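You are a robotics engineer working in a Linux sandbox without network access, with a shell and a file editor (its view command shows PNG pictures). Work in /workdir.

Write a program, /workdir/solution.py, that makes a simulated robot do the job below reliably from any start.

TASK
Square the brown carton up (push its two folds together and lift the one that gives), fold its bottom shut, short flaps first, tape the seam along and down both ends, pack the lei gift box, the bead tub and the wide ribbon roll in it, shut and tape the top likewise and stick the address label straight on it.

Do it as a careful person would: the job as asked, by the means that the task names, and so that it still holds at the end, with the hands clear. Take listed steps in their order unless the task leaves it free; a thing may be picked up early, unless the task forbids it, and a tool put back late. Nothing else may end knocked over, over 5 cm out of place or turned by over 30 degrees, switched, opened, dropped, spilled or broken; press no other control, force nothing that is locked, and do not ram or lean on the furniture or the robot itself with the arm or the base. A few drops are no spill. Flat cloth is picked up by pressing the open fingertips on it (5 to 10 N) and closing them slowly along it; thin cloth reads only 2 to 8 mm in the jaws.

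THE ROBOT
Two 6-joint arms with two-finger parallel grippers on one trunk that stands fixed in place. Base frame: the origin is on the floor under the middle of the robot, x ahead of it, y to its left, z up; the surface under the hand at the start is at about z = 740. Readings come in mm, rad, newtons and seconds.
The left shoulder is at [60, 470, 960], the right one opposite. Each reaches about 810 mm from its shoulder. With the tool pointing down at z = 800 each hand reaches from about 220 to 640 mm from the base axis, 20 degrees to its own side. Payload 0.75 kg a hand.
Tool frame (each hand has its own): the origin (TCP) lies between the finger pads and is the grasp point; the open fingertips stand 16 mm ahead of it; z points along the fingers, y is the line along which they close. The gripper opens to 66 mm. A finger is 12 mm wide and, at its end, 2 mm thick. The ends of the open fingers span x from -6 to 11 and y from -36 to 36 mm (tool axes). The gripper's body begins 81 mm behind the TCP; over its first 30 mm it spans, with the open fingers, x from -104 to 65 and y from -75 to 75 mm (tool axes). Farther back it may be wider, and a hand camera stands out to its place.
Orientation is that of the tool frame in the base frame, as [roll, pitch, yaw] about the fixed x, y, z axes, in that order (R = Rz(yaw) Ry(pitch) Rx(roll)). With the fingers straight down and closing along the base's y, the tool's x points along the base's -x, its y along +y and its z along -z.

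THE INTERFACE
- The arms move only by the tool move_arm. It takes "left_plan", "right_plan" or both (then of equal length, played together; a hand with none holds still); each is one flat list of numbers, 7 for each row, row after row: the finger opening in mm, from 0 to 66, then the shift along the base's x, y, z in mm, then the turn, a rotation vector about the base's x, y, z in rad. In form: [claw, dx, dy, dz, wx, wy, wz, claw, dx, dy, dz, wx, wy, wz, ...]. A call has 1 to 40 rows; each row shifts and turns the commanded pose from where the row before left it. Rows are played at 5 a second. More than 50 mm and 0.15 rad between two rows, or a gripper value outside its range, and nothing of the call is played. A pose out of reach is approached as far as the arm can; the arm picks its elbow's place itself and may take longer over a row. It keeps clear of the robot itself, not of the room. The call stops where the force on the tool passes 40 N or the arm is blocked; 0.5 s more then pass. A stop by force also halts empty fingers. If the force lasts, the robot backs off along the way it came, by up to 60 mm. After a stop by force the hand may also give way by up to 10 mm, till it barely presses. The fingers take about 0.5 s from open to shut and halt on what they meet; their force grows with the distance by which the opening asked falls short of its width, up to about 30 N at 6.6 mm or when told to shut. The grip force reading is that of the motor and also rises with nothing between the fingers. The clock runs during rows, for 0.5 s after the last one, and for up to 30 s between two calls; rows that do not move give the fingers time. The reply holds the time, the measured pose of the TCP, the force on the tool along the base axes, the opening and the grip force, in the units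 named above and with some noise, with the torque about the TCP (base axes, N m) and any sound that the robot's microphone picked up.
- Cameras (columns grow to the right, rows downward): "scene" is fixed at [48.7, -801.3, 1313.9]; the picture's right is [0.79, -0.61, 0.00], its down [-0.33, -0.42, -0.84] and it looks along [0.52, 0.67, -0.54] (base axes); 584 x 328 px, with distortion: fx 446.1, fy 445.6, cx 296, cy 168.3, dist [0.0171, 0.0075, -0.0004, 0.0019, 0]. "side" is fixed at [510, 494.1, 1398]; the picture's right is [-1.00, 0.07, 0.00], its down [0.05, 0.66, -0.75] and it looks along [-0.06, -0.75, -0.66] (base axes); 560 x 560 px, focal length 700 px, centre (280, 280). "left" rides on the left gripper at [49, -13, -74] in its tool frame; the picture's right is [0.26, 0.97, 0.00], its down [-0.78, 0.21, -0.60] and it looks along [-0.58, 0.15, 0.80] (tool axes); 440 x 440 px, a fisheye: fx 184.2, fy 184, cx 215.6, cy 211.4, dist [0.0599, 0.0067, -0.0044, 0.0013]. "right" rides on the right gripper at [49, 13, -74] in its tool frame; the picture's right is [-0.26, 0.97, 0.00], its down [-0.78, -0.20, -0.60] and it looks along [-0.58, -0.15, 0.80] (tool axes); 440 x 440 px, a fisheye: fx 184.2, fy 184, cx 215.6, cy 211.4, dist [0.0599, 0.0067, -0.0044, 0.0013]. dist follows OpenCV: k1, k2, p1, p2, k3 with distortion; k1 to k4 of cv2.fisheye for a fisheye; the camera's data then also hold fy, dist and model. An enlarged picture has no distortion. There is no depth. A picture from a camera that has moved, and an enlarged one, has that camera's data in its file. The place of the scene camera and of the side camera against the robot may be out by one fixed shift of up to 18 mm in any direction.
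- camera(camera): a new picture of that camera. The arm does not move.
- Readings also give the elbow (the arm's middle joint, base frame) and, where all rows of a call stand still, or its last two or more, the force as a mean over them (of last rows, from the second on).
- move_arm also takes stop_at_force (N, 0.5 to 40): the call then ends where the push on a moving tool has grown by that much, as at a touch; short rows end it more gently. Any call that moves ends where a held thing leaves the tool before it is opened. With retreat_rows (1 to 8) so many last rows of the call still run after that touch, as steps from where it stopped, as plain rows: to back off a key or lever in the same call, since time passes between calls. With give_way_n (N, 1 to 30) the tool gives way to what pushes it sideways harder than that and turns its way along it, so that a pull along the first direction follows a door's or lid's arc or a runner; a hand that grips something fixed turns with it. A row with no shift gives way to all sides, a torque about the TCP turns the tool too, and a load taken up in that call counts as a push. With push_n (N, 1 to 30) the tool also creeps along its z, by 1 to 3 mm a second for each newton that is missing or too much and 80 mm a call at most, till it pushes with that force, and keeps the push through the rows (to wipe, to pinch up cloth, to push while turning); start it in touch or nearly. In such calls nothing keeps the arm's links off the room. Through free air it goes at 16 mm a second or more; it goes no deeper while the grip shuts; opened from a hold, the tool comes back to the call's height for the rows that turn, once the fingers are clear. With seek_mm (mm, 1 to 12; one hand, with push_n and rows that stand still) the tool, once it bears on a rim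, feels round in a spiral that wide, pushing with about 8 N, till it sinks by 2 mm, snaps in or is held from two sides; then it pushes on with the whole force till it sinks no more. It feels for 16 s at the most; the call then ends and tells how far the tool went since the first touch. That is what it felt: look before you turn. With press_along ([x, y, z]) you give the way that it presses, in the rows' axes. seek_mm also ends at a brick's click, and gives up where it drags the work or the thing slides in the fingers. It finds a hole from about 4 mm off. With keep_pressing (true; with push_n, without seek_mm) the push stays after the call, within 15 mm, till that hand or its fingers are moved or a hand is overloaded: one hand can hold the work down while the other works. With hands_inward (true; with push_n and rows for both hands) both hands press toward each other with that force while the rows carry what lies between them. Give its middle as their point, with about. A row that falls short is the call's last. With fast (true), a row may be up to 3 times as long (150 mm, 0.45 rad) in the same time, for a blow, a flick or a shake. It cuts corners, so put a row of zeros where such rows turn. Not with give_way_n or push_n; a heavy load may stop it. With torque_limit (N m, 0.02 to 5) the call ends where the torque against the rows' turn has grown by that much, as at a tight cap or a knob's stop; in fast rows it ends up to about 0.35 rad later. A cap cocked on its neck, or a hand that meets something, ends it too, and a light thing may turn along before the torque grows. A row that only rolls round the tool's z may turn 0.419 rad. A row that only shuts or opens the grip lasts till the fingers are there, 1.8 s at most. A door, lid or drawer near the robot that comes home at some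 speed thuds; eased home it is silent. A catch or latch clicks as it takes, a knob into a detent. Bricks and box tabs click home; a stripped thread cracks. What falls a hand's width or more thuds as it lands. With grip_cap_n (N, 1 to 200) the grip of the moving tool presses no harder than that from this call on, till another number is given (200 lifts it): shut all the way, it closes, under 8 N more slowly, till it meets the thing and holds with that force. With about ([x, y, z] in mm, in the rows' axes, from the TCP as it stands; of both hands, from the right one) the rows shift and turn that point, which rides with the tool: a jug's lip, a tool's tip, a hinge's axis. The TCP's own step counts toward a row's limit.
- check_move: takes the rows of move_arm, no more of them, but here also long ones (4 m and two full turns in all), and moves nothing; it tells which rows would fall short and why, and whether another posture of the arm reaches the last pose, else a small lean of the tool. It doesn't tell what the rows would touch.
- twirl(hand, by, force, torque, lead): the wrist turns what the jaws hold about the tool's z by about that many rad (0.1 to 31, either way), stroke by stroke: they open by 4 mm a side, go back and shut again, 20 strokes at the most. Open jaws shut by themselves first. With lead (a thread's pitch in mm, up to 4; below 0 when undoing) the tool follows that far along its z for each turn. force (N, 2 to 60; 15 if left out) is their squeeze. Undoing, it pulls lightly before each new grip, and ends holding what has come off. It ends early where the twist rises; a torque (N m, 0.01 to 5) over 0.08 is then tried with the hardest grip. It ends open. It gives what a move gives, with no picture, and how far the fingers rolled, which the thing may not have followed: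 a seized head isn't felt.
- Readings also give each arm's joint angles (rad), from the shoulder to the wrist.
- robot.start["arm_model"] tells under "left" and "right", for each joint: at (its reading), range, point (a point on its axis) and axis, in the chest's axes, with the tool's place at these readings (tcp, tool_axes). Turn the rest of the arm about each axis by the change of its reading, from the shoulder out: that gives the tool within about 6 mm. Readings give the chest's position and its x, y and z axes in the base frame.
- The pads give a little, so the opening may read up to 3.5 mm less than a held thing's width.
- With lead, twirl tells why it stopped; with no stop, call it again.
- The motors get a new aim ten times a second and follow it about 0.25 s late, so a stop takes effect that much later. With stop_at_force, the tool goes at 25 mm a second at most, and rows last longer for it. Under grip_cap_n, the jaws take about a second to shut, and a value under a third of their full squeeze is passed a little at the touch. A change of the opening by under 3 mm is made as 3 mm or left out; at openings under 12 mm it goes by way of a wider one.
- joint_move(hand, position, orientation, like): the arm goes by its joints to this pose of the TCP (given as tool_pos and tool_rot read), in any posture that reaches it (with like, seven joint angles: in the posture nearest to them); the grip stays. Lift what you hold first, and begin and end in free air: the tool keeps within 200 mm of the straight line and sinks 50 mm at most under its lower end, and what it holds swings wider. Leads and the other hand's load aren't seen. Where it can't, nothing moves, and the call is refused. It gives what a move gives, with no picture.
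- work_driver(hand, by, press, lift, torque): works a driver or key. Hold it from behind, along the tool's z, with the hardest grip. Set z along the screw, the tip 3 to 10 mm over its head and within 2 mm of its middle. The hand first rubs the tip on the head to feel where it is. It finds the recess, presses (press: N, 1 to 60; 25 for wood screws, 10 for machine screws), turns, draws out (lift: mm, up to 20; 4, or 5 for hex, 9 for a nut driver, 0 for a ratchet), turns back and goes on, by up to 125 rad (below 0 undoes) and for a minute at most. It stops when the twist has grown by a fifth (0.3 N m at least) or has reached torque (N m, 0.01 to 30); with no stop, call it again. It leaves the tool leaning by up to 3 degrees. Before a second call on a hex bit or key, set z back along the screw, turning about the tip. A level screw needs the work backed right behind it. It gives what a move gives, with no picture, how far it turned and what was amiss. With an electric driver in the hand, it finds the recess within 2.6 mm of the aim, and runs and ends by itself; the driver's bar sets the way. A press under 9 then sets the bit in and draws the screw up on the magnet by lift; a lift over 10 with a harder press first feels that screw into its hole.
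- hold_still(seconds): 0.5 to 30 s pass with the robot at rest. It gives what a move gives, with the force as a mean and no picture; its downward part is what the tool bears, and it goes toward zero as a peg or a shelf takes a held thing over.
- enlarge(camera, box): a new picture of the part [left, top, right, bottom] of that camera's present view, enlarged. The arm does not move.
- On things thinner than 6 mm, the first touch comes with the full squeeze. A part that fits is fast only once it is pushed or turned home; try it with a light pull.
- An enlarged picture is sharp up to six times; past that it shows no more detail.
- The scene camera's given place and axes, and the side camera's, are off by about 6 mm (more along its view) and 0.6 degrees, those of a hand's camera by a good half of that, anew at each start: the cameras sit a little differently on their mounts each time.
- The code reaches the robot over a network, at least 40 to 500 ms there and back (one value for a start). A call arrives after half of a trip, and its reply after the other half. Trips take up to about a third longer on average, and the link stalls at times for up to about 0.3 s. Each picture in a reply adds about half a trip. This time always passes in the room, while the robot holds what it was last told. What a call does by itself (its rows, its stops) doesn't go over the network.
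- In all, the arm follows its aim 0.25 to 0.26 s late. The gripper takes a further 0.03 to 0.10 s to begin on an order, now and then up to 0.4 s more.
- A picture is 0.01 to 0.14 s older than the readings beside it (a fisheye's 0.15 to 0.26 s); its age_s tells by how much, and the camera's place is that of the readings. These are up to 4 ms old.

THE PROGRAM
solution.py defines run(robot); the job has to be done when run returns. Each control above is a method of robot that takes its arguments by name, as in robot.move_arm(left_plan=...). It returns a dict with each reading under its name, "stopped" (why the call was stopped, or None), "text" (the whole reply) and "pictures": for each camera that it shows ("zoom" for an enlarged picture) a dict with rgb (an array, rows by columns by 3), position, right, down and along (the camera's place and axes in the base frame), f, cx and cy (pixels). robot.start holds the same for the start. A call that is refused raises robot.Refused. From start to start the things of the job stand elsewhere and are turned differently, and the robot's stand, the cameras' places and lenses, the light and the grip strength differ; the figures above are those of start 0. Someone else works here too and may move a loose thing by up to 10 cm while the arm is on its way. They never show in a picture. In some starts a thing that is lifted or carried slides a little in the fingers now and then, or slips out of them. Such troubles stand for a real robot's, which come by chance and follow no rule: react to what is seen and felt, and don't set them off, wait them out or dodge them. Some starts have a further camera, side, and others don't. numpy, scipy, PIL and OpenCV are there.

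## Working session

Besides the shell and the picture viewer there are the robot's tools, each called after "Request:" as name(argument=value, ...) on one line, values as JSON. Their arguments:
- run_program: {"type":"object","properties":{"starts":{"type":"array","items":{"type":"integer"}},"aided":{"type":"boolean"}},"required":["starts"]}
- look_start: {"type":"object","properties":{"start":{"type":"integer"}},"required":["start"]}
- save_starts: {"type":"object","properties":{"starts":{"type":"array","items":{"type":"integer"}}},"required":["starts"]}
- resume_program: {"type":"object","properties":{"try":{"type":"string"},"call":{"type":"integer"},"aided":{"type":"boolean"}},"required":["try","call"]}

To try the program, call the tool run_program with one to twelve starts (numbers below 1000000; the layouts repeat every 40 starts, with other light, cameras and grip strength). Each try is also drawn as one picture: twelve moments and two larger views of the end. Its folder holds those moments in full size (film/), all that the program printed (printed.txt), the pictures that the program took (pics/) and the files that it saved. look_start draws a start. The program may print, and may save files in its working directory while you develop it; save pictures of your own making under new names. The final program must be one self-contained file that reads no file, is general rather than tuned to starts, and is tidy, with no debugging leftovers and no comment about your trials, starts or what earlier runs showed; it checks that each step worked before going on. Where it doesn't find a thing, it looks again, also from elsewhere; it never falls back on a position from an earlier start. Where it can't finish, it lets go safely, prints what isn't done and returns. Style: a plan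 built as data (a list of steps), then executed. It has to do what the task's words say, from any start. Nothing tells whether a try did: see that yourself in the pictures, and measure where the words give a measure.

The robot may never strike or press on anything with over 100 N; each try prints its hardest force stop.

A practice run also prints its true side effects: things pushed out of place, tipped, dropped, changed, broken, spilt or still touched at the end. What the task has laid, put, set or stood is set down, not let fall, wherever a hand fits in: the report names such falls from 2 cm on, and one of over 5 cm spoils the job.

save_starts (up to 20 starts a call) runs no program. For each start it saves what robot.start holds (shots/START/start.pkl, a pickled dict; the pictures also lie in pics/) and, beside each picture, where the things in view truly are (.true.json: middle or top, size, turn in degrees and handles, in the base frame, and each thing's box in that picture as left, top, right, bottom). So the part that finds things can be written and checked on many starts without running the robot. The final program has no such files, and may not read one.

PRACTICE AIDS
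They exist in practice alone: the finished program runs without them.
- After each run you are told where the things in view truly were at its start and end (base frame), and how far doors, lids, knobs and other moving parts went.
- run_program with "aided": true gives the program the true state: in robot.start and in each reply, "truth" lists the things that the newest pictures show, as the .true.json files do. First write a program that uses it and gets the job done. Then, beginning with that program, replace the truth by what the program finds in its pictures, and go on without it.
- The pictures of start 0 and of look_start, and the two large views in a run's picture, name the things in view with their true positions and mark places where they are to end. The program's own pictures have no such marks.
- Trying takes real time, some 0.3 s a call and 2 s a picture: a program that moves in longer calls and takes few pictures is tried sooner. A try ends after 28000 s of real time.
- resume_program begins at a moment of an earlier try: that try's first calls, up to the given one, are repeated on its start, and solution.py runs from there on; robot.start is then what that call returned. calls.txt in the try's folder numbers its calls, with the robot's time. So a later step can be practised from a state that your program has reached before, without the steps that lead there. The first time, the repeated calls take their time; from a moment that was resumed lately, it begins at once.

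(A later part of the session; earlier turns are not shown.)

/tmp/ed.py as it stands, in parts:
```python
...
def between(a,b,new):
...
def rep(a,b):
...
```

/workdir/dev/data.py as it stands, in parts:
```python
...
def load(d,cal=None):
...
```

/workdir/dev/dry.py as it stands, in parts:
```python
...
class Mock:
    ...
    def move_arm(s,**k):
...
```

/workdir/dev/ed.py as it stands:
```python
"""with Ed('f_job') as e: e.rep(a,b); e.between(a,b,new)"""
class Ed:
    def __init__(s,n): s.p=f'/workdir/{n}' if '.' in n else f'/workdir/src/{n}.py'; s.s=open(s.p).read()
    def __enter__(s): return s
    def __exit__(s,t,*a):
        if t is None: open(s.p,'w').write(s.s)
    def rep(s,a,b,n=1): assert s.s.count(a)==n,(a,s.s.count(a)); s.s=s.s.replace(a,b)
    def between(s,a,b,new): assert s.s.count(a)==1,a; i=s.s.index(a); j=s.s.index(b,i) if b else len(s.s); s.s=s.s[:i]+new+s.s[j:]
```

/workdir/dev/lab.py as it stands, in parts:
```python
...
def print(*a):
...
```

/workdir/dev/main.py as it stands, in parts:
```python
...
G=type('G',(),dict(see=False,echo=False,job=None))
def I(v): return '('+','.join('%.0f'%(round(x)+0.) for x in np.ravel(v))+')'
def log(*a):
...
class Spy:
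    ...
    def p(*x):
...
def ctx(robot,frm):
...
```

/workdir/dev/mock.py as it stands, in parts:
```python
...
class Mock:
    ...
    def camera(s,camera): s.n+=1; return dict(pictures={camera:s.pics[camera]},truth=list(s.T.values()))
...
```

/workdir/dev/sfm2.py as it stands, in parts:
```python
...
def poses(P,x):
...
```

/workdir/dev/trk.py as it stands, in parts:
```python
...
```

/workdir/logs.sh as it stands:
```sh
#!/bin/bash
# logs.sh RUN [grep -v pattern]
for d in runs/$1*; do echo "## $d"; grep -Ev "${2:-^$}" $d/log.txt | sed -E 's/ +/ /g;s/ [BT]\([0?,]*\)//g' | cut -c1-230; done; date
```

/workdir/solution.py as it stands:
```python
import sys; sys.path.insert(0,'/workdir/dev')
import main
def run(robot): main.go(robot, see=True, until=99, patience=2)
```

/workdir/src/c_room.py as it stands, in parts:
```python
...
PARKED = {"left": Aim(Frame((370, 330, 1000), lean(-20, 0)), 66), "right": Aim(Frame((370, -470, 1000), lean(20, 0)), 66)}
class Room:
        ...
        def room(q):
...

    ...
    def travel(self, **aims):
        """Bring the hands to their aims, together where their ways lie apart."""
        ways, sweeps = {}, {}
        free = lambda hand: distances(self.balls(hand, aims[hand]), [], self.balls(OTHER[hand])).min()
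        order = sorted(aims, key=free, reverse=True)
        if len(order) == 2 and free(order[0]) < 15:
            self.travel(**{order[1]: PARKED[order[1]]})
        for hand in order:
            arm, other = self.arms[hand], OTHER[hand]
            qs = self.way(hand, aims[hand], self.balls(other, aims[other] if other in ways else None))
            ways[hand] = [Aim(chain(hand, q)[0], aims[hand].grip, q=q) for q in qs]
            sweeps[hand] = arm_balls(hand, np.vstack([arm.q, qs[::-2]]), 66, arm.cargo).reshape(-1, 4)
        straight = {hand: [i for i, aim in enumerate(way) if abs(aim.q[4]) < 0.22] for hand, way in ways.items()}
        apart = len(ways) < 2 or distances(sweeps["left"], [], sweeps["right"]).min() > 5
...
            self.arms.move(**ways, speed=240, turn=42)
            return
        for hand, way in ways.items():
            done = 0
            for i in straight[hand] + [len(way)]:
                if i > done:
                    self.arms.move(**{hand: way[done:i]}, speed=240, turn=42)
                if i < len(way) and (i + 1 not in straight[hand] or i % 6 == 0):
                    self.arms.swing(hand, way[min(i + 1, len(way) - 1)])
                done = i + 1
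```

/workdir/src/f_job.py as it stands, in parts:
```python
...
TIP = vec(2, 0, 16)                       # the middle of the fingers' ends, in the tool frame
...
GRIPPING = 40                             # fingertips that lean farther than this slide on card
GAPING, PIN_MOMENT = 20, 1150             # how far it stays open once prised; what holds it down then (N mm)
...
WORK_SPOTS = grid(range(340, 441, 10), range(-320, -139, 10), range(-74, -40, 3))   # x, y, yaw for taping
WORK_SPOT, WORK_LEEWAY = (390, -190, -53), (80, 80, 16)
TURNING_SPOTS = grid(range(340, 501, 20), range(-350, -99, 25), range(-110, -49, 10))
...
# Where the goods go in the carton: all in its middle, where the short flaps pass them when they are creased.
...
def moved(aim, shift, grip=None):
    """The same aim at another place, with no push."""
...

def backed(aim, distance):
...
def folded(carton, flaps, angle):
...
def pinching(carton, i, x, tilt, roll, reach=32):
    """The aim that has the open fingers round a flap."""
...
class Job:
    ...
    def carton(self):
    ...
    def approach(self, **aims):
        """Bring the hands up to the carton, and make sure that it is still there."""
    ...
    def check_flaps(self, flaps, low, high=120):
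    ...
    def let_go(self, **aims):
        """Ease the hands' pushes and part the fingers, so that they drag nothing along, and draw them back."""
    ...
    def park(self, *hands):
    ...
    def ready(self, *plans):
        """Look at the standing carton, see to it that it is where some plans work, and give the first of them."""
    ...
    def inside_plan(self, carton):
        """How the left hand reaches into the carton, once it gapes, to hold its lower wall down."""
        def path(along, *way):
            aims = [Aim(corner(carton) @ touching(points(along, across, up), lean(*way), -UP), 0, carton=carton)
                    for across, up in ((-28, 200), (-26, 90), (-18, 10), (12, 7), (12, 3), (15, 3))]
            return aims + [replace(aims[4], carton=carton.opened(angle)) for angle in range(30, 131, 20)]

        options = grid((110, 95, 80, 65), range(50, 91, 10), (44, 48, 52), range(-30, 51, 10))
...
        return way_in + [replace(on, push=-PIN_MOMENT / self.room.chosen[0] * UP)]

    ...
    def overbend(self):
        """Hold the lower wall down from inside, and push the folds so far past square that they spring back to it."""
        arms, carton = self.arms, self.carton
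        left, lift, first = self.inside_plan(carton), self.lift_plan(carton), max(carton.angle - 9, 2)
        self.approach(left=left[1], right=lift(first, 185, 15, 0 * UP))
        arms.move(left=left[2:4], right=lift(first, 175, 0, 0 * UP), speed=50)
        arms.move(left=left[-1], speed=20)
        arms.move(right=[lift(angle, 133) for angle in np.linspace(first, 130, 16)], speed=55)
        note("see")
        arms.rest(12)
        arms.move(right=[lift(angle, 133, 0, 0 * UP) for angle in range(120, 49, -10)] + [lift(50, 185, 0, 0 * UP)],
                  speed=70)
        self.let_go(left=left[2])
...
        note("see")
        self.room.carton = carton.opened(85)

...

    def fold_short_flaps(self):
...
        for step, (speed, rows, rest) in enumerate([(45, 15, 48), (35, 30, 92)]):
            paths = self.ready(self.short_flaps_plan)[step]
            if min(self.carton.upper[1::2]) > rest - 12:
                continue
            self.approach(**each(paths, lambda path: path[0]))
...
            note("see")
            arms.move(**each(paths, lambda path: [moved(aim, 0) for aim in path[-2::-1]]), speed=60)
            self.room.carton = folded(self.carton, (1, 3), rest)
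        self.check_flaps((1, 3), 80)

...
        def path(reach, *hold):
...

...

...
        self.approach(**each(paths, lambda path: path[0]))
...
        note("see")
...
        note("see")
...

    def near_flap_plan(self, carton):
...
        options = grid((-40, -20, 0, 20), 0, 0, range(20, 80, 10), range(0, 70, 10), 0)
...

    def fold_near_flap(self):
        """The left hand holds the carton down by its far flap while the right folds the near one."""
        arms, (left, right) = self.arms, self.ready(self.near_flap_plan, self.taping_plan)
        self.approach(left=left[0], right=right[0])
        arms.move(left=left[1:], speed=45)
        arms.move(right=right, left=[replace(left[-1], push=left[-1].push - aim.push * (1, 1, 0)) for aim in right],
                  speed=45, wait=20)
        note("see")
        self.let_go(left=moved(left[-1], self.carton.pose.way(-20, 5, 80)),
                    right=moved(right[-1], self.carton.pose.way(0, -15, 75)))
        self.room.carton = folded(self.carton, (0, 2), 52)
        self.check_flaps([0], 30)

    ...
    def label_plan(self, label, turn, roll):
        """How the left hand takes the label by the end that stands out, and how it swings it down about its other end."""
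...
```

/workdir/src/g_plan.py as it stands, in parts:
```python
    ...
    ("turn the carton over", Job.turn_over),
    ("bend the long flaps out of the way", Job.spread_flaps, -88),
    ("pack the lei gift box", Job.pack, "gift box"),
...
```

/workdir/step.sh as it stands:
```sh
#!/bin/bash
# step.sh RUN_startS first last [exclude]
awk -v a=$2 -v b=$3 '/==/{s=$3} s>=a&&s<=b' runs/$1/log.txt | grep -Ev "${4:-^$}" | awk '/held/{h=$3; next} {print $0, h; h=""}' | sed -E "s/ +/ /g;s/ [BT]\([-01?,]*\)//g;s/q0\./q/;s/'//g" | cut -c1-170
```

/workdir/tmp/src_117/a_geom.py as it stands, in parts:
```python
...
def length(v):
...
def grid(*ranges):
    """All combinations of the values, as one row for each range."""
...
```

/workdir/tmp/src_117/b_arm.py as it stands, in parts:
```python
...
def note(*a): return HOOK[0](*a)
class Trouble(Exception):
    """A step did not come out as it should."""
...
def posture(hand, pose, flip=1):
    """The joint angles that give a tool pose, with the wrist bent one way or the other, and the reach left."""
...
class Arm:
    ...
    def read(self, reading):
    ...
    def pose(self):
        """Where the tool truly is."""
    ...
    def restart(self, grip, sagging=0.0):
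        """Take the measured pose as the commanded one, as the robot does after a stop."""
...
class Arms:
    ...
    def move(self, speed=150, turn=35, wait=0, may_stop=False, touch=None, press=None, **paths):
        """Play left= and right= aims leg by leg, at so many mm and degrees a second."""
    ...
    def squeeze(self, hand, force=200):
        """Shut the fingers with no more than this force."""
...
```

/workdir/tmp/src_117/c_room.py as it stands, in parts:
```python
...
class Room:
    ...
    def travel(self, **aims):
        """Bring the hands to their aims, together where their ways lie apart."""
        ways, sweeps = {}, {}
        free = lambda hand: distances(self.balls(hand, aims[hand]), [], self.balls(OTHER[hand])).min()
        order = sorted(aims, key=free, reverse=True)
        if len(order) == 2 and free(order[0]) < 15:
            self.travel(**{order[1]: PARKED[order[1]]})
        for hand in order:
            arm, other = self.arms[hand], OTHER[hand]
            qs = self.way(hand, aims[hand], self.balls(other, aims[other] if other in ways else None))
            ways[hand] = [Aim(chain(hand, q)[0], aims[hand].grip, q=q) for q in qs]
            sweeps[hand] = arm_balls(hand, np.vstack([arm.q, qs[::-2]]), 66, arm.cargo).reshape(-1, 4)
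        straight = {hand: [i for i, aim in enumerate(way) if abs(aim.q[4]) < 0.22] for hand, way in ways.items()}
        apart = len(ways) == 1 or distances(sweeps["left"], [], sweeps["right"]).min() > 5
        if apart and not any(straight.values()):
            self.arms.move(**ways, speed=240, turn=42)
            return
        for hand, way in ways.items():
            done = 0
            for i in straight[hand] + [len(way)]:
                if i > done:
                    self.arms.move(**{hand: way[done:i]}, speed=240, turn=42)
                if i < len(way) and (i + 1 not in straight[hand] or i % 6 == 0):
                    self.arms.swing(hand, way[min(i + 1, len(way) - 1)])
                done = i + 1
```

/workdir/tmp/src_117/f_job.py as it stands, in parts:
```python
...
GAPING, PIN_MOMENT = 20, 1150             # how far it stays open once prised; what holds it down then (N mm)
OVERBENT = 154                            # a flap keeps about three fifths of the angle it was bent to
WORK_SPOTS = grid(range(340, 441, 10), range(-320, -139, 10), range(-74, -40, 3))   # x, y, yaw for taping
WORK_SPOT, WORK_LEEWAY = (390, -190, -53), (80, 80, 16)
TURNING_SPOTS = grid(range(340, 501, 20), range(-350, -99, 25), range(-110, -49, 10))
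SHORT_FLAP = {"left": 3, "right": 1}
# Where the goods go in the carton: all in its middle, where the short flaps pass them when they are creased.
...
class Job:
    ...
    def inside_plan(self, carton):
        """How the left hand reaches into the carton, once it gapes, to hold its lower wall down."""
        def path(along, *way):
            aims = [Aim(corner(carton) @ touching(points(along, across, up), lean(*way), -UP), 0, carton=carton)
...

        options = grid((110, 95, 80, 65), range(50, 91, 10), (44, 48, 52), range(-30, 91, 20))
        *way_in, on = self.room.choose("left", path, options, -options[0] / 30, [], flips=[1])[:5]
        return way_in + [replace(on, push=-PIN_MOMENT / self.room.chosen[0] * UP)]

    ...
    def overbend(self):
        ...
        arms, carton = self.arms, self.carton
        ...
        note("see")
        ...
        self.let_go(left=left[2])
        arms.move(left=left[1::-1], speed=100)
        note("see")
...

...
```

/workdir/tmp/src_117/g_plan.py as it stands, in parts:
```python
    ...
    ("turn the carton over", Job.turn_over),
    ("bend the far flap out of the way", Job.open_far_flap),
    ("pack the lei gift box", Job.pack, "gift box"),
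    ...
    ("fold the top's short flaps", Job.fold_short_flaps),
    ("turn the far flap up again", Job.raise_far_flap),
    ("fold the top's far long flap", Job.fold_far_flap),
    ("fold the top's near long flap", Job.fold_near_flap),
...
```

```bash
cd /workdir; cp -r src tmp/src_117; PYTHONPATH=dev python3 - <<'E'
from ed import *
with Ed('f_job') as e:
    e.rep("""(44, 48, 52), range(-30, 91, 20))
        *way_in, on = self.room.choose("left", path, options, -options[0] / 30, [], flips=[1])[:5]""",
"""(44, 48, 52), range(-30, 51, 10))
        *way_in, on = self.room.choose("left", path, options, abs(options[3]) / 60 - options[0] / 30, [], flips=[1])[:5]""")
    e.rep("arms.move(left=left[1::-1], speed=100)","arms.move(left=[moved(aim, 0, 25) for aim in left[1::-1]], speed=100)")
    e.between("    def fold_short_flaps(","    def near_flap_plan(",'''    def fold_short_flaps(self):
        arms = self.arms
        for step, (speed, rows, rest) in enumerate([(45, 15, 48), (35, 30, 92)]):
            paths = self.ready(self.short_flaps_plan)[step]
            if min(self.carton.upper[1::2]) > rest - 12:
                continue
            self.approach(**each(paths, lambda path: path[0]))
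            arms.move(**each(paths, lambda path: path[1:5]), speed=speed)
            note("lag", *[length(arm.pose(TIP) - arm.aim.pose(TIP)) for arm in arms.arm.values()])
            if step == 0 and max(length(arm.pose(TIP) - arm.aim.pose(TIP)) for arm in arms.arm.values()) > 26:
                self.let_go(**each(paths, lambda path: path[0]))
                self.spread_flaps(min(self.carton.upper[2] / KEPT, -22))
                raise Trouble("the short flaps were caught on a long one")
            arms.move(**each(paths, lambda path: path[5:]), speed=speed, wait=rows)
            note("see")
            arms.move(**each(paths, lambda path: [moved(aim, 0) for aim in path[-2::-1]]), speed=60)
            self.room.carton = folded(self.carton, (1, 3), rest)
        self.check_flaps((1, 3), 80)

    def bending_plan(self, hand, angle, carton, beside=()):
        """How a hand pinches its long flap, bends it to an angle, and lets it spring back."""
        def path(reach, *hold):
            first, *bent, last = (pinching(folded(carton, [i], each), i, *hold, reach)
                                  for each in (*np.linspace(carton.upper[i], angle, 8), KEPT * angle))
            return [backed(first, 65), first] + [replace(aim, grip=0, push=-5 * UP) for aim in bent] + [last, backed(last, 70)]

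        i = LONG_FLAP[hand]
        options = grid((42, 50), (60, 70), range(40, 86, 5), (0, 180)) if i else grid(36, -10, range(0, 26, 5), (0, 180))
        return self.room.choose(hand, path, options, options[2] / 100, list(beside))

    def bend(self, **paths):
        arms = self.arms
        self.park(*(hand for hand in HANDS if hand not in paths))
        self.approach(**each(paths, lambda path: path[0]))
        arms.move(**each(paths, lambda path: path[1]), speed=70)
        for hand in paths:
            arms.squeeze(hand)
        note("see")
        arms.move(**each(paths, lambda path: [replace(path[2], pose=path[1].pose)] + path[2:-2]), speed=40, turn=25, wait=20)
        note("see")
        arms.move(**each(paths, lambda path: [moved(path[-2], 0, 0)] + path[-2:-1] * 4 + path[-1:]), speed=80)

    def spreading_plan(self, angle, carton):
        right = self.bending_plan("right", -24, carton)
        return dict(right=right, left=self.bending_plan("left", angle, carton, right))

    def spread_flaps(self, angle):
        """Bend the near long flap out a little and the far one by an angle, so that their twists on the carton cancel."""
        self.bend(**self.ready(partial(self.spreading_plan, angle)))
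        self.room.carton = folded(folded(self.carton, [0], -12), [2], KEPT * angle)
        self.check_flaps([2], -90, KEPT * angle + 14)

    def fold_far_flap(self):
        """The far long flap is pinched, since a push would slide or tip the carton."""
        self.bend(left=self.ready(partial(self.bending_plan, "left", 78), self.near_flap_plan, self.taping_plan))
        self.room.carton = folded(self.carton, [2], KEPT * 78)
        self.check_flaps([2], 30)

''')
    e.between("    def near_flap_plan(","    def fold_near_flap(",'''    def near_flap_plan(self, carton):
        choose, first = self.room.choose, min(carton.upper[0], 20)
        stages = [(40, 50, 0, 18)] + [(a, 50, (a - 40) / 10, 0) for a in range(40, 91, 10)] + [(90, 50, 18, 0)]
        options = grid(-45, range(0, 76, 15), (45, 60, 75), (30, GRIPPING), (30, 35, GRIPPING), range(0, 360, 20))
        left = choose("left", partial(on_flap, carton, 2, stages, 0), options, (options[1] + options[4]) / 300, [])
        stages = [(first, 64, 0, 18), (first, 64, 1, 0)] + [(a, 64 - a / 6, 3.5, 0) for a in np.linspace(first + 15, 90, 6)]
        options = grid((-40, -20, 0, 20), 0, 0, range(20, 80, 10), range(0, 70, 10), 0)
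        return left, choose("right", partial(on_flap, left[-1].carton, 0, stages, 60), options, options[0] / 200, left[-1:])

''')
    e.rep("""OVERBENT = 154                            # a flap keeps about three fifths of the angle it was bent to
""","""KEPT, OVERBENT = 0.6, 154                 # a flap keeps this part of the angle that it was bent to
""")
    e.rep("""SHORT_FLAP = {"left": 3, "right": 1}""","""SHORT_FLAP, LONG_FLAP = {"left": 3, "right": 1}, {"left": 2, "right": 0}""")
with Ed('g_plan') as e:
    e.rep("""("bend the far flap out of the way", Job.open_far_flap)""","""("bend the long flaps out of the way", Job.spread_flaps, -88)""")
    e.rep("""    ("turn the far flap up again", Job.raise_far_flap),
""","")
with Ed('c_room') as e:
    e.rep("apart = len(ways) == 1 or","apart = len(ways) < 2 or")
    e.rep("        if apart and not any(straight.values()):","        if ways and apart and not any(straight.values()):")
E
cat > tmp/t.py <<'E'
import sys; sys.path.insert(0,'/workdir/dev')
from main import *
import glob
class R: n=0
G.rb=R(); G.spot=True
for run in ('117_start33','117_start11','117_start27'):
  for f in glob.glob(f'/workdir/runs/{run}/ck_*'):
    k,j,_=pickle.load(open(f,'rb'))
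    if k in(5,9,14):
        j.room.strain=0
        try: p=j.spreading_plan(-88,j.carton)['left'] if k==9 else j.bending_plan('left',78,j.carton)
        except Trouble as e: p=None
        print(run,k,f[-7:],I([*j.carton.pose.p,j.carton.pose.yaw]),I(j.room.chosen),I(j.room.margins),p and [I(np.degrees(posture('left',a.pose,a.flip)[0][3:])) for a in (p[0],p[-3])])
    if k==18 and '11' in run:
        print(I(j.eyes.poses['label'].p),j.eyes.poses['label'].yaw,I([*j.carton.pose.p,j.carton.pose.yaw]),I(np.degrees(j.arms['left'].offset)))
        j.arms['right'].aim=PARKED['right']
        for t in range(-35,0,5):
          for r in(90,-90):
            try: j.label_plan(j.eyes.poses['label'],t,r); print('ok')
            except Trouble: print(t,r,I(j.room.chosen),I(j.room.margins),end=';')
E
python3 tmp/t.py
```

```text
117_start33 5 249.pkl (377,-169,866,-60) (50,70,75,0) (152,3,24,-5) ['(13,-24,-11)', '(-33,-48,101)']
117_start33 9 516.pkl (383,-228,792,-71) (42,70,85,180) (62,22,-1,-4) ['(-153,48,-14)', '(-140,48,-117)']
117_start33 14 707.pkl (402,-192,792,-54) (50,70,75,0) (109,11,9,-4) ['(29,-51,-74)', '(-42,-52,105)']
117_start11 5 244.pkl (346,-222,866,-62) (50,70,75,0) (115,-1,19,-5) ['(-3,-21,5)', '(-40,-44,108)']
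117_start11 14 589.pkl (398,-209,792,-56) (50,70,80,0) (105,16,8,-4) ['(21,-53,-70)', '(-32,-50,99)']
(526,13,815) 30.520554849528573 (380,-183,792,-54) (-1,0,0,3,0,2)
-35 90 (61) (69,32,10,-6);ok
-30 90 (58) (52,37,7,-6);-30 -90 (61) (58,37,8,-8);-25 90 (55) (35,42,5,-5);-25 -90 (58) (41,42,5,-8);-20 90 (55) (20,48,1,-7);-20 -90 (55) (24,48,2,-5);-15 90 (61) (6,56,-6,99);-15 -90 (64) (10,56,-6,99);-10 90 (55) (-11,64,-16,99);-10 -90 (55) (-7,63,-12,99);-5 90 (55) (-26,71,-17,99);-5 -90 (55) (-22,71,-17,99);117_start11 9 450.pkl (384,-303,792,-72) (42,70,85,180) (0,8,-17,99) None
117_start27 9 485.pkl (337,-144,792,-87) (50,70,75,180) (37,27,-6,99) None
117_start27 5 242.pkl (375,-158,866,-66) (50,70,75,0) (152,5,26,-5) ['(34,-27,-27)', '(-21,-47,92)']
(532,174,815) 30.042419645495837 (371,-167,792,-47) (1,0,0,-2,0,-3)
ok
ok
ok
ok
ok
ok
ok
ok
ok
ok
ok
ok
ok
ok
117_start27 14 662.pkl (339,-142,792,-87) (50,70,75,0) (57,25,5,-4) ['(84,-67,-107)', '(21,-58,68)']
```

```bash
cd /workdir; ./step.sh 117_start6 18 18 | head -8; python3 dev/trk.py 117_start6 797 808 l | cut -c1-120; sed -n 801,804p runs/117_start6/calls.txt; ./step.sh 117_start33 17 17 | tail -7;  python3 dev/trk.py 117_start33 861 863 l;  python3 dev/trk.py 117_start33 861 863 r
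```

```text
790 == 18 stick the label on t1781 05:41 
791 spot stick_label (10,-90) s1.0 0s 
795 label (544,77) (-5) q79 err(-5,-1,0,0,0) 
801 see err(-3,-5,0,0) a(87) B(90,?,?,90) T(90,92,90,93) 
803 TROUBLE it found no way there; nothing moved [stick_label:888, travel:290, swing:227, f:19, call:68, _answer:54] 
815 plac (392,-185,-52) a90 (90,90,90,90) q93 err(-1,-3,0,1) a(87) B(?,?,90,90) T(90,92,90,93) 
815 plac (392,-184,-52) a90 (90,90,90,90) q93 err(-2,-2,0,1) a(87) B(?,?,90,90) T(90,92,90,93) 
815 plac (391,-185,-52) a90 (90,90,90,90) q93 err(-2,-3,0,1) a(87) B(?,?,90,90) T(90,92,90,93) 
797 move l(462,84,823) e(1,0,0) F(-1,2,2) w26 q(-63,44,94,88,55,141) z(90,8,-44)
798 move l(502,81,815) e(1,-1,0) F(-2,3,1) w26 q(-59,48,87,89,52,144) z(90,8,-44)
799 move l(504,78,821) e(3,-3,6) F(-6,5,9) w2 q(-59,48,86,90,53,145) z(91,8,-42)
800 move l(390,81,914) e(-1,0,-1) F(0,0,-2) w0 q(-72,28,100,78,63,150) z(89,9,-44)
802 move l(271,-151,890) e(-1,-2,-1) F(-1,4,2) w0 q(-69,36,81,-32,12,71) z(16,-76,-63)
805 hold l(272,-151,891) e(-74,28,-64) F(-1,3,1) w0 q(-69,37,81,-32,12,70) z(16,-76,-63)
806 move l(272,-152,891) e(-73,27,-64) F(-1,3,1) w0 q(-69,37,81,-31,12,70) z(16,-76,-62)
807 move l(195,-77,893) e(-68,33,-62) F(0,-5,-1) w0 q(-81,26,89,20,35,87) z(27,-45,-85)
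808 move l(199,-85,903) e(-70,34,-67) F(0,-1,-1) w66 q(-81,26,89,22,33,84) z(28,-49,-82)
801 1811.0 s enlarge
802 1819.4 s move_arm
803 1819.8 s enlarge
804 1821.3 s hold_still
863 TROUBLE a move ended early: left hand out of reach, approached as far as the arm can: row 6 (row 6: the arm would meet the other arm; short by 5.0 mm and 0.017 rad)ri
867 noway right (274,73,966) (88,56,47,-75,93,30) {carton: (12, 87), arm: (1, 63)} 
867 noway right (394,-698,955) (-34,11,96,0,73,143) {} 
867 noway right (274,73,966) (88,56,47,-75,93,30) {carton: (12, 87), arm: (1, 63)} 
867 noway right (283,-278,1013) (41,-30,132,0,48,0) {robot: (5, 87)} 
867 TROUBLE the right arm finds no free way [tape:833, ready:265, find_carton:312, look_at:111, travel:276, way:90, way:265] 
868 ABORT 
861 hold l(386,-143,846) e(-1,1,0) F(9,-13,26) w0 q(-55,54,52,-32,39,-57) z(7,-65,-76)
863 move l(386,-142,846) e(-2,1,0) F(0,-1,22) w0 q(-55,54,52,-32,40,-58) z(7,-64,-76)
861 hold r(283,50,918) e(0,0,-6) F(-3,11,-6) w24 q(89,53,59,-74,88,42) z(95,-14,-29)
863 move r(289,69,962) e(-9,12,27) F(-1,-8,-4) w24 q(88,56,47,-77,92,30) z(96,-15,-24)
```

```bash
cd /workdir; python3 dev/trk.py 117_start27 846 851 l | cut -c1-120; ./step.sh 117_start27 18 18 | sed -n 2,3p; cat > tmp/lab6.py <<'E'
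import sys; sys.path.insert(0,'/workdir/dev')
from main import *
@guarded
def run(robot):
    j=ctx(robot,('117_start6',790)); A=j.arms
    for a in A.arm.values(): a.read(robot.start); a.restart(26)
    L=A['left']
    def mv(rows,**k):
        r=G.rb.move_arm(left_plan=[float(x) for g,*d in rows for x in (g,*d,0,0,0)],**k); L.read(r)
        G.rb.camera(camera='left'); t=G.rb.T.get('address label'); log(I(L.pose(TIP)),r['left_width'],r['left_finger_force'],I(r['left_force']),t and I([*t['centre'],t['yaw'],t['tilt']]))
    mv([(26,0,0,0)])
    mv([(0,0,0,0)]*6,grip_cap_n=200)
    for i in range(4): mv([(0,-7,0,3.3)]*4)
E
cp tmp/lab6.py solution.py
```

```text
846 move l(461,133,822) e(-1,0,-1) F(-2,4,2) w26 q(-63,52,75,67,80,-31) z(73,52,-44)
847 move l(493,152,812) e(-3,-1,-3) F(-2,4,2) w26 q(-58,53,75,69,76,-30) z(73,52,-44)
848 move l(495,153,813) e(-1,0,-2) F(-1,2,0) w26 q(-58,53,75,69,76,-32) z(74,52,-44)
849 move l(496,153,813) e(0,0,-2) F(0,-1,-3) w26 q(-58,53,75,69,76,-33) z(74,52,-44)
850 move l(499,154,824) e(2,1,9) F(-4,5,5) w0 q(-58,53,74,70,77,-31) z(74,52,-42)
851 move l(388,154,916) e(2,1,1) F(0,1,-2) w0 q(-69,34,91,63,87,-33) z(73,53,-43)
840 spot stick_label (5,90) s0.8 0s 
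843 label (534,174) (30) q78 err(3,3,0,2,0) 
```

Request:
resume_program(try="117_start6", call=798, aided=true)

```text
start 6: the program ran to its end; ended at 1815 s after 12 calls; force stops 0; side effects: order label is still touched; picture: runs/118_start6/film.png
truly, at the start (base frame, mm): brown carton middle [473.0, -192.0, 742.0], turned -89.0 degrees; lei gift box middle [387.0, 115.0, 763.0], turned 5.0 degrees; brown carton inside top [428.0, -192.0, 818.0], turned -89.0 degrees; bead tub middle [348.0, 38.0, 767.0], turned 3.0 degrees; wide ribbon roll middle [430.0, 42.0, 764.0], turned -7.0 degrees; address label middle [549.0, 78.0, 815.0], turned -95.0 degrees; brown carton back bottom flap middle [386.0, -343.0, 751.0], turned to 0.0 degrees (shut 90.0, open 0.0); brown carton front bottom flap middle [384.0, -193.0, 742.0], turned to 0.0 degrees (shut 90.0, open 0.0); brown carton right bottom flap middle [390.0, -378.0, 744.0], turned to -0.0 degrees (shut 90.0, open 0.0); brown carton left bottom flap middle [388.0, -158.0, 748.0], turned to 0.0 degrees (shut 90.0, open 0.0); brown carton back wall middle [475.0, -342.0, 751.0], turned to 178.0 degrees (shut 90.0, open 0.0); brown carton right wall middle [475.0, -377.0, 744.0], turned to 2.0 degrees (shut 90.0, open 0.0); brown carton left wall middle [473.0, -157.0, 748.0], turned to 2.0 degrees (shut 90.0, open 0.0); order tray middle [389.0, 75.0, 746.0], turned 3.0 degrees; brown carton back top flap middle [564.0, -341.0, 751.0], turned to 0.0 degrees (shut 90.0, open 0.0); brown carton front top flap middle [562.0, -191.0, 742.0], turned to 0.0 degrees (shut 90.0, open 0.0)
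truly, at the end (base frame, mm): brown carton middle [454.0, -134.0, 792.0], turned -53.0 degrees; lei gift box middle [403.0, -180.0, 763.0], turned 38.0 degrees; brown carton inside top [393.0, -180.0, 748.0], turned -53.0 degrees; bead tub middle [375.0, -204.0, 804.0], turned -155.0 degrees; wide ribbon roll middle [426.0, -166.0, 802.0], turned -30.0 degrees; address label middle [432.0, 75.0, 832.0], turned -94.0 degrees; order tray middle [389.0, 75.0, 746.0], turned 3.0 degrees; brown carton left wall middle [328.0, -93.0, 792.0], turned to 87.4 degrees (shut 90.0, open 0.0); brown carton left top flap middle [352.0, -123.0, 837.0], turned to 92.9 degrees (shut 90.0, open 0.0); label feeder middle [575.0, 75.0, 777.0], turned -95.0 degrees; brown carton left bottom flap middle [352.0, -123.0, 745.0], turned to 89.7 degrees (shut 90.0, open 0.0); brown carton front top flap middle [424.0, -157.0, 843.0], turned to 90.4 degrees (shut 90.0, open 0.0); brown carton front bottom flap middle [424.0, -157.0, 742.0], turned to 90.0 degrees (shut 90.0, open 0.0); brown carton right top flap middle [438.0, -243.0, 838.0], turned to 92.0 degrees (shut 90.0, open 0.0); brown carton back top flap middle [366.0, -209.0, 843.0], turned to 90.3 degrees (shut 90.0, open 0.0); brown carton right wall middle [462.0, -272.0, 792.0], turned to 87.4 degrees (shut 90.0, open 0.0)
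truly, parts that move: brown carton back bottom flap turns from 90 (shut) to 0 (open) degrees: 0 at the start, -7.5 to 90.5 on the way, 90 at the end; brown carton front bottom flap turns from 90 (shut) to 0 (open) degrees: 0 at the start, -2.8 to 90.4 on the way, 90 at the end; brown carton right bottom flap turns from 90 (shut) to 0 (open) degrees: -0 at the start, -3.1 to 156.3 on the way, 90.1 at the end; brown carton left bottom flap turns from 90 (shut) to 0 (open) degrees: 0 at the start, 0 to 153.5 on the way, 89.7 at the end; brown carton back wall turns from 90 (shut) to 0 (open) degrees: 178 at the start, 49.3 to 178 on the way, 92.6 at the end; brown carton right wall turns from 90 (shut) to 0 (open) degrees: 2 at the start, 2 to 130.7 on the way, 87.4 at the end; brown carton left wall turns from 90 (shut) to 0 (open) degrees: 2 at the start, 2 to 130.7 on the way, 87.4 at the end; brown carton back top flap turns from 90 (shut) to 0 (open) degrees: 0 at the start, -2.2 to 90.4 on the way, 90.3 at the end
```

```bash
cd /workdir; ./logs.sh 118; python3 tools_mont.py tmp/m.png 3 0.8 $(ls runs/118*/pics/*left.png | tail -6)
```

```text
## runs/118_start6
792 (502,80,815) 25.9 0.1 (-2,3,2) (549,78,815,-95,0)
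794 (503,80,820) 1.9 23.9 (-9,7,11) (550,78,820,-95,0)
796 (475,79,819) 0.1 23.9 (2,-3,-3) (518,78,825,-95,30)
798 (447,80,831) 0.1 24.3 (2,-3,-3) (495,77,826,-95,6)
800 (420,78,846) 0.1 23.8 (2,-4,-2) (466,76,834,-94,18)
802 (393,78,860) 0.1 24.3 (2,-3,-2) (432,75,832,-94,39)
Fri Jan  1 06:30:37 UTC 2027
```

View /workdir/tmp/m.png

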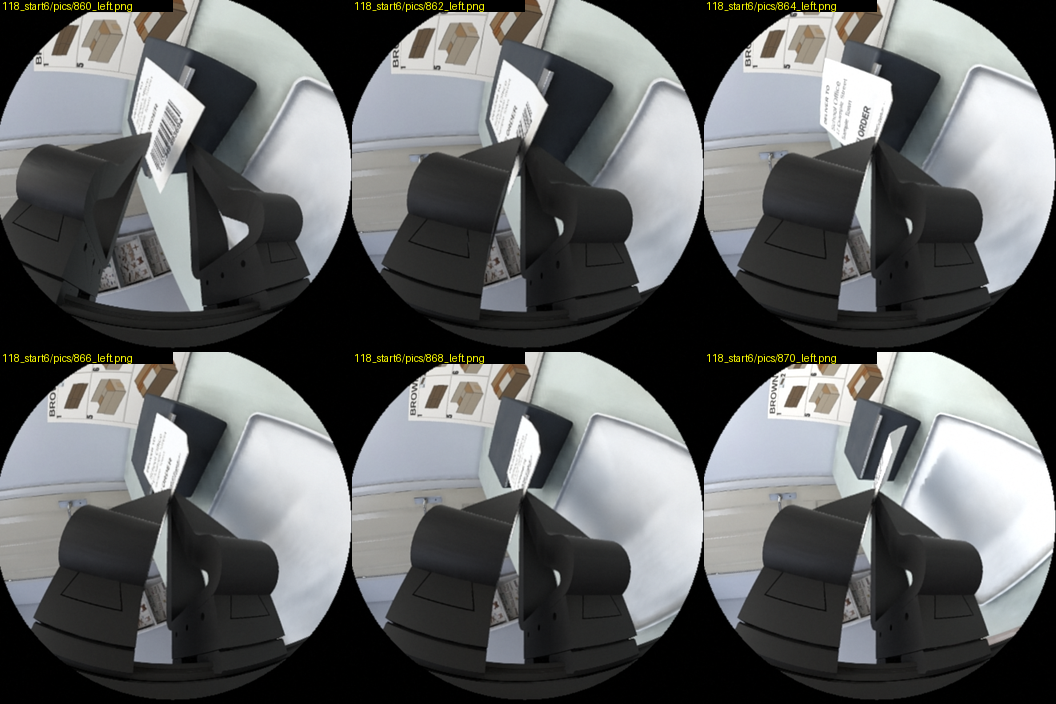

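```bash
cd /workdir; ./step.sh 117_start0 7 7 "spot|tight" | head -22 | sed 's/ a(.*//;s/roll //' | cut -c1-100; ./step.sh 117_start6 7 7 "spot|tight|see|appr" | sed 's/ a(.*//;s/roll //' | cut -c4-100
```

```text
300 == 7 tape the bottom t730 05:20 
304 gun (460,-682) (1) q97 err(4,-2,0,1,0) 
318 appr (366,-188,-54) a95 (57,96,52,93) q96 err(7,-9,0,0)
322 (139,12) (2,1,4) (0,0,0) (0,0,0) (129,32,147)
325 (125,12) (-1,0,3) (-1,1,2) (0,0,0) (128,28,149)
328 (125,30) (-1,-1,5) (-1,3,1) (1,0,0) (127,22,151)
331 (125,44) (0,4,4) (-1,4,1) (2,0,0) (129,21,148)
334 (126,72) (1,-2,-2) (-1,4,3) (2,0,0) (129,22,148)
337 (93,72) (75,10,-34) (0,3,2) (2,0,0) (158,86,150)
340 (93,72) (45,-7,-12) (7,-4,-11) (2,0,0) (175,90,162)
343 (93,72) (23,-24,-4) (28,-12,-31) (2,0,0) (163,95,180)
346 (93,72) (-85,9,81) (39,-15,-35) (2,0,0) (167,26,199)
349 (93,64) (-27,31,36) (16,-3,-13) (2,0,0) (182,21,192)
349 TROUBLE the roller is not on the carton [tape:840, roll:808] 
361 plac (365,-184,-54) a90 (90,90,90,90) q97 err(0,-2,0,0)
364 gun (538,-690) (1) q94 err(8,-3,0,1,0) 
370 gun (533,-687) (2) q92 err(3,0,0,2,0) 
370 TROUBLE the gun was not where it had been [tape:834, take_gun:744, grip_gun:698, confirm:263] 
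378 plac (365,-184,-55) a90 (90,90,90,90) q97 err(0,-2,0,-1)
382 gun (534,-689) (1) q97 err(4,-2,0,1,0) 
396 appr (366,-182,-54) a90 (90,90,90,90) q98 err(1,0,0,0)
400 (139,12) (-3,1,2) (0,0,0) (0,0,0) (124,33,147)
 == 7 tape the bottom t707 05:20 
 plac (363,-199,-57) a85 (53,99,54,92) q96 err(-5,0,0,0)
 gun (446,-683) (0) q97 err(-5,-1,0,0,0) 
 (139,12) (-4,-1,-2) (0,0,0) (0,0,0) (126,34,141)
 (125,12) (4,3,1) (-1,0,0) (0,0,0) (130,32,141)
 (125,30) (0,1,9) (-1,0,-1) (-4,0,0) (132,21,142)
 (125,44) (-1,0,7) (-1,1,-2) (-5,0,0) (131,14,144)
 (126,72) (0,-3,-2) (-1,1,-2) (-4,0,0) (130,15,143)
 (93,72) (15,-5,-11) (-1,-1,-2) (-4,0,0) (126,29,142)
 (93,72) (1,-1,0) (2,-3,-3) (-4,0,0) (127,29,142)
 (93,64) (5,1,-2) (2,-3,-3) (-4,0,0) (126,37,142)
 (60,64) (4,0,0) (1,-2,-3) (-4,0,1) (127,38,141)
 (30,64) (-2,-1,1) (3,-2,-3) (-4,0,1) (127,37,142)
 (-20,64) (4,-2,1) (3,-3,-3) (-4,0,1) (128,38,143)
 (-65,64) (-2,3,3) (5,-4,-3) (-4,0,0) (130,36,144)
 (-103,64) (-2,3,2) (5,-3,-3) (-4,0,-2) (132,36,143)
 (-133,68) (3,5,2) (4,-2,-3) (-4,0,-3) (132,33,144)
 (-133,40) (-2,-3,3) (7,1,0) (-4,0,-3) (131,33,145)
 (-125,40) (0,2,12) (5,1,2) (-4,0,-3) (129,51,142)
 (-125,4) (1,1,10) (5,2,-1) (-4,0,-3) (129,52,141)
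 (-200,32) (-1,-1,-3) (5,2,5) (-5,0,-3) (128,52,141)
 plac (359,-192,-56) a85 (90,90,90,90) q96 err(-6,1,0,0)
 tape (43,31,31,37,46,53,61,68,74,78,82,85,87,97,85,79,78,90,73,81) 
```

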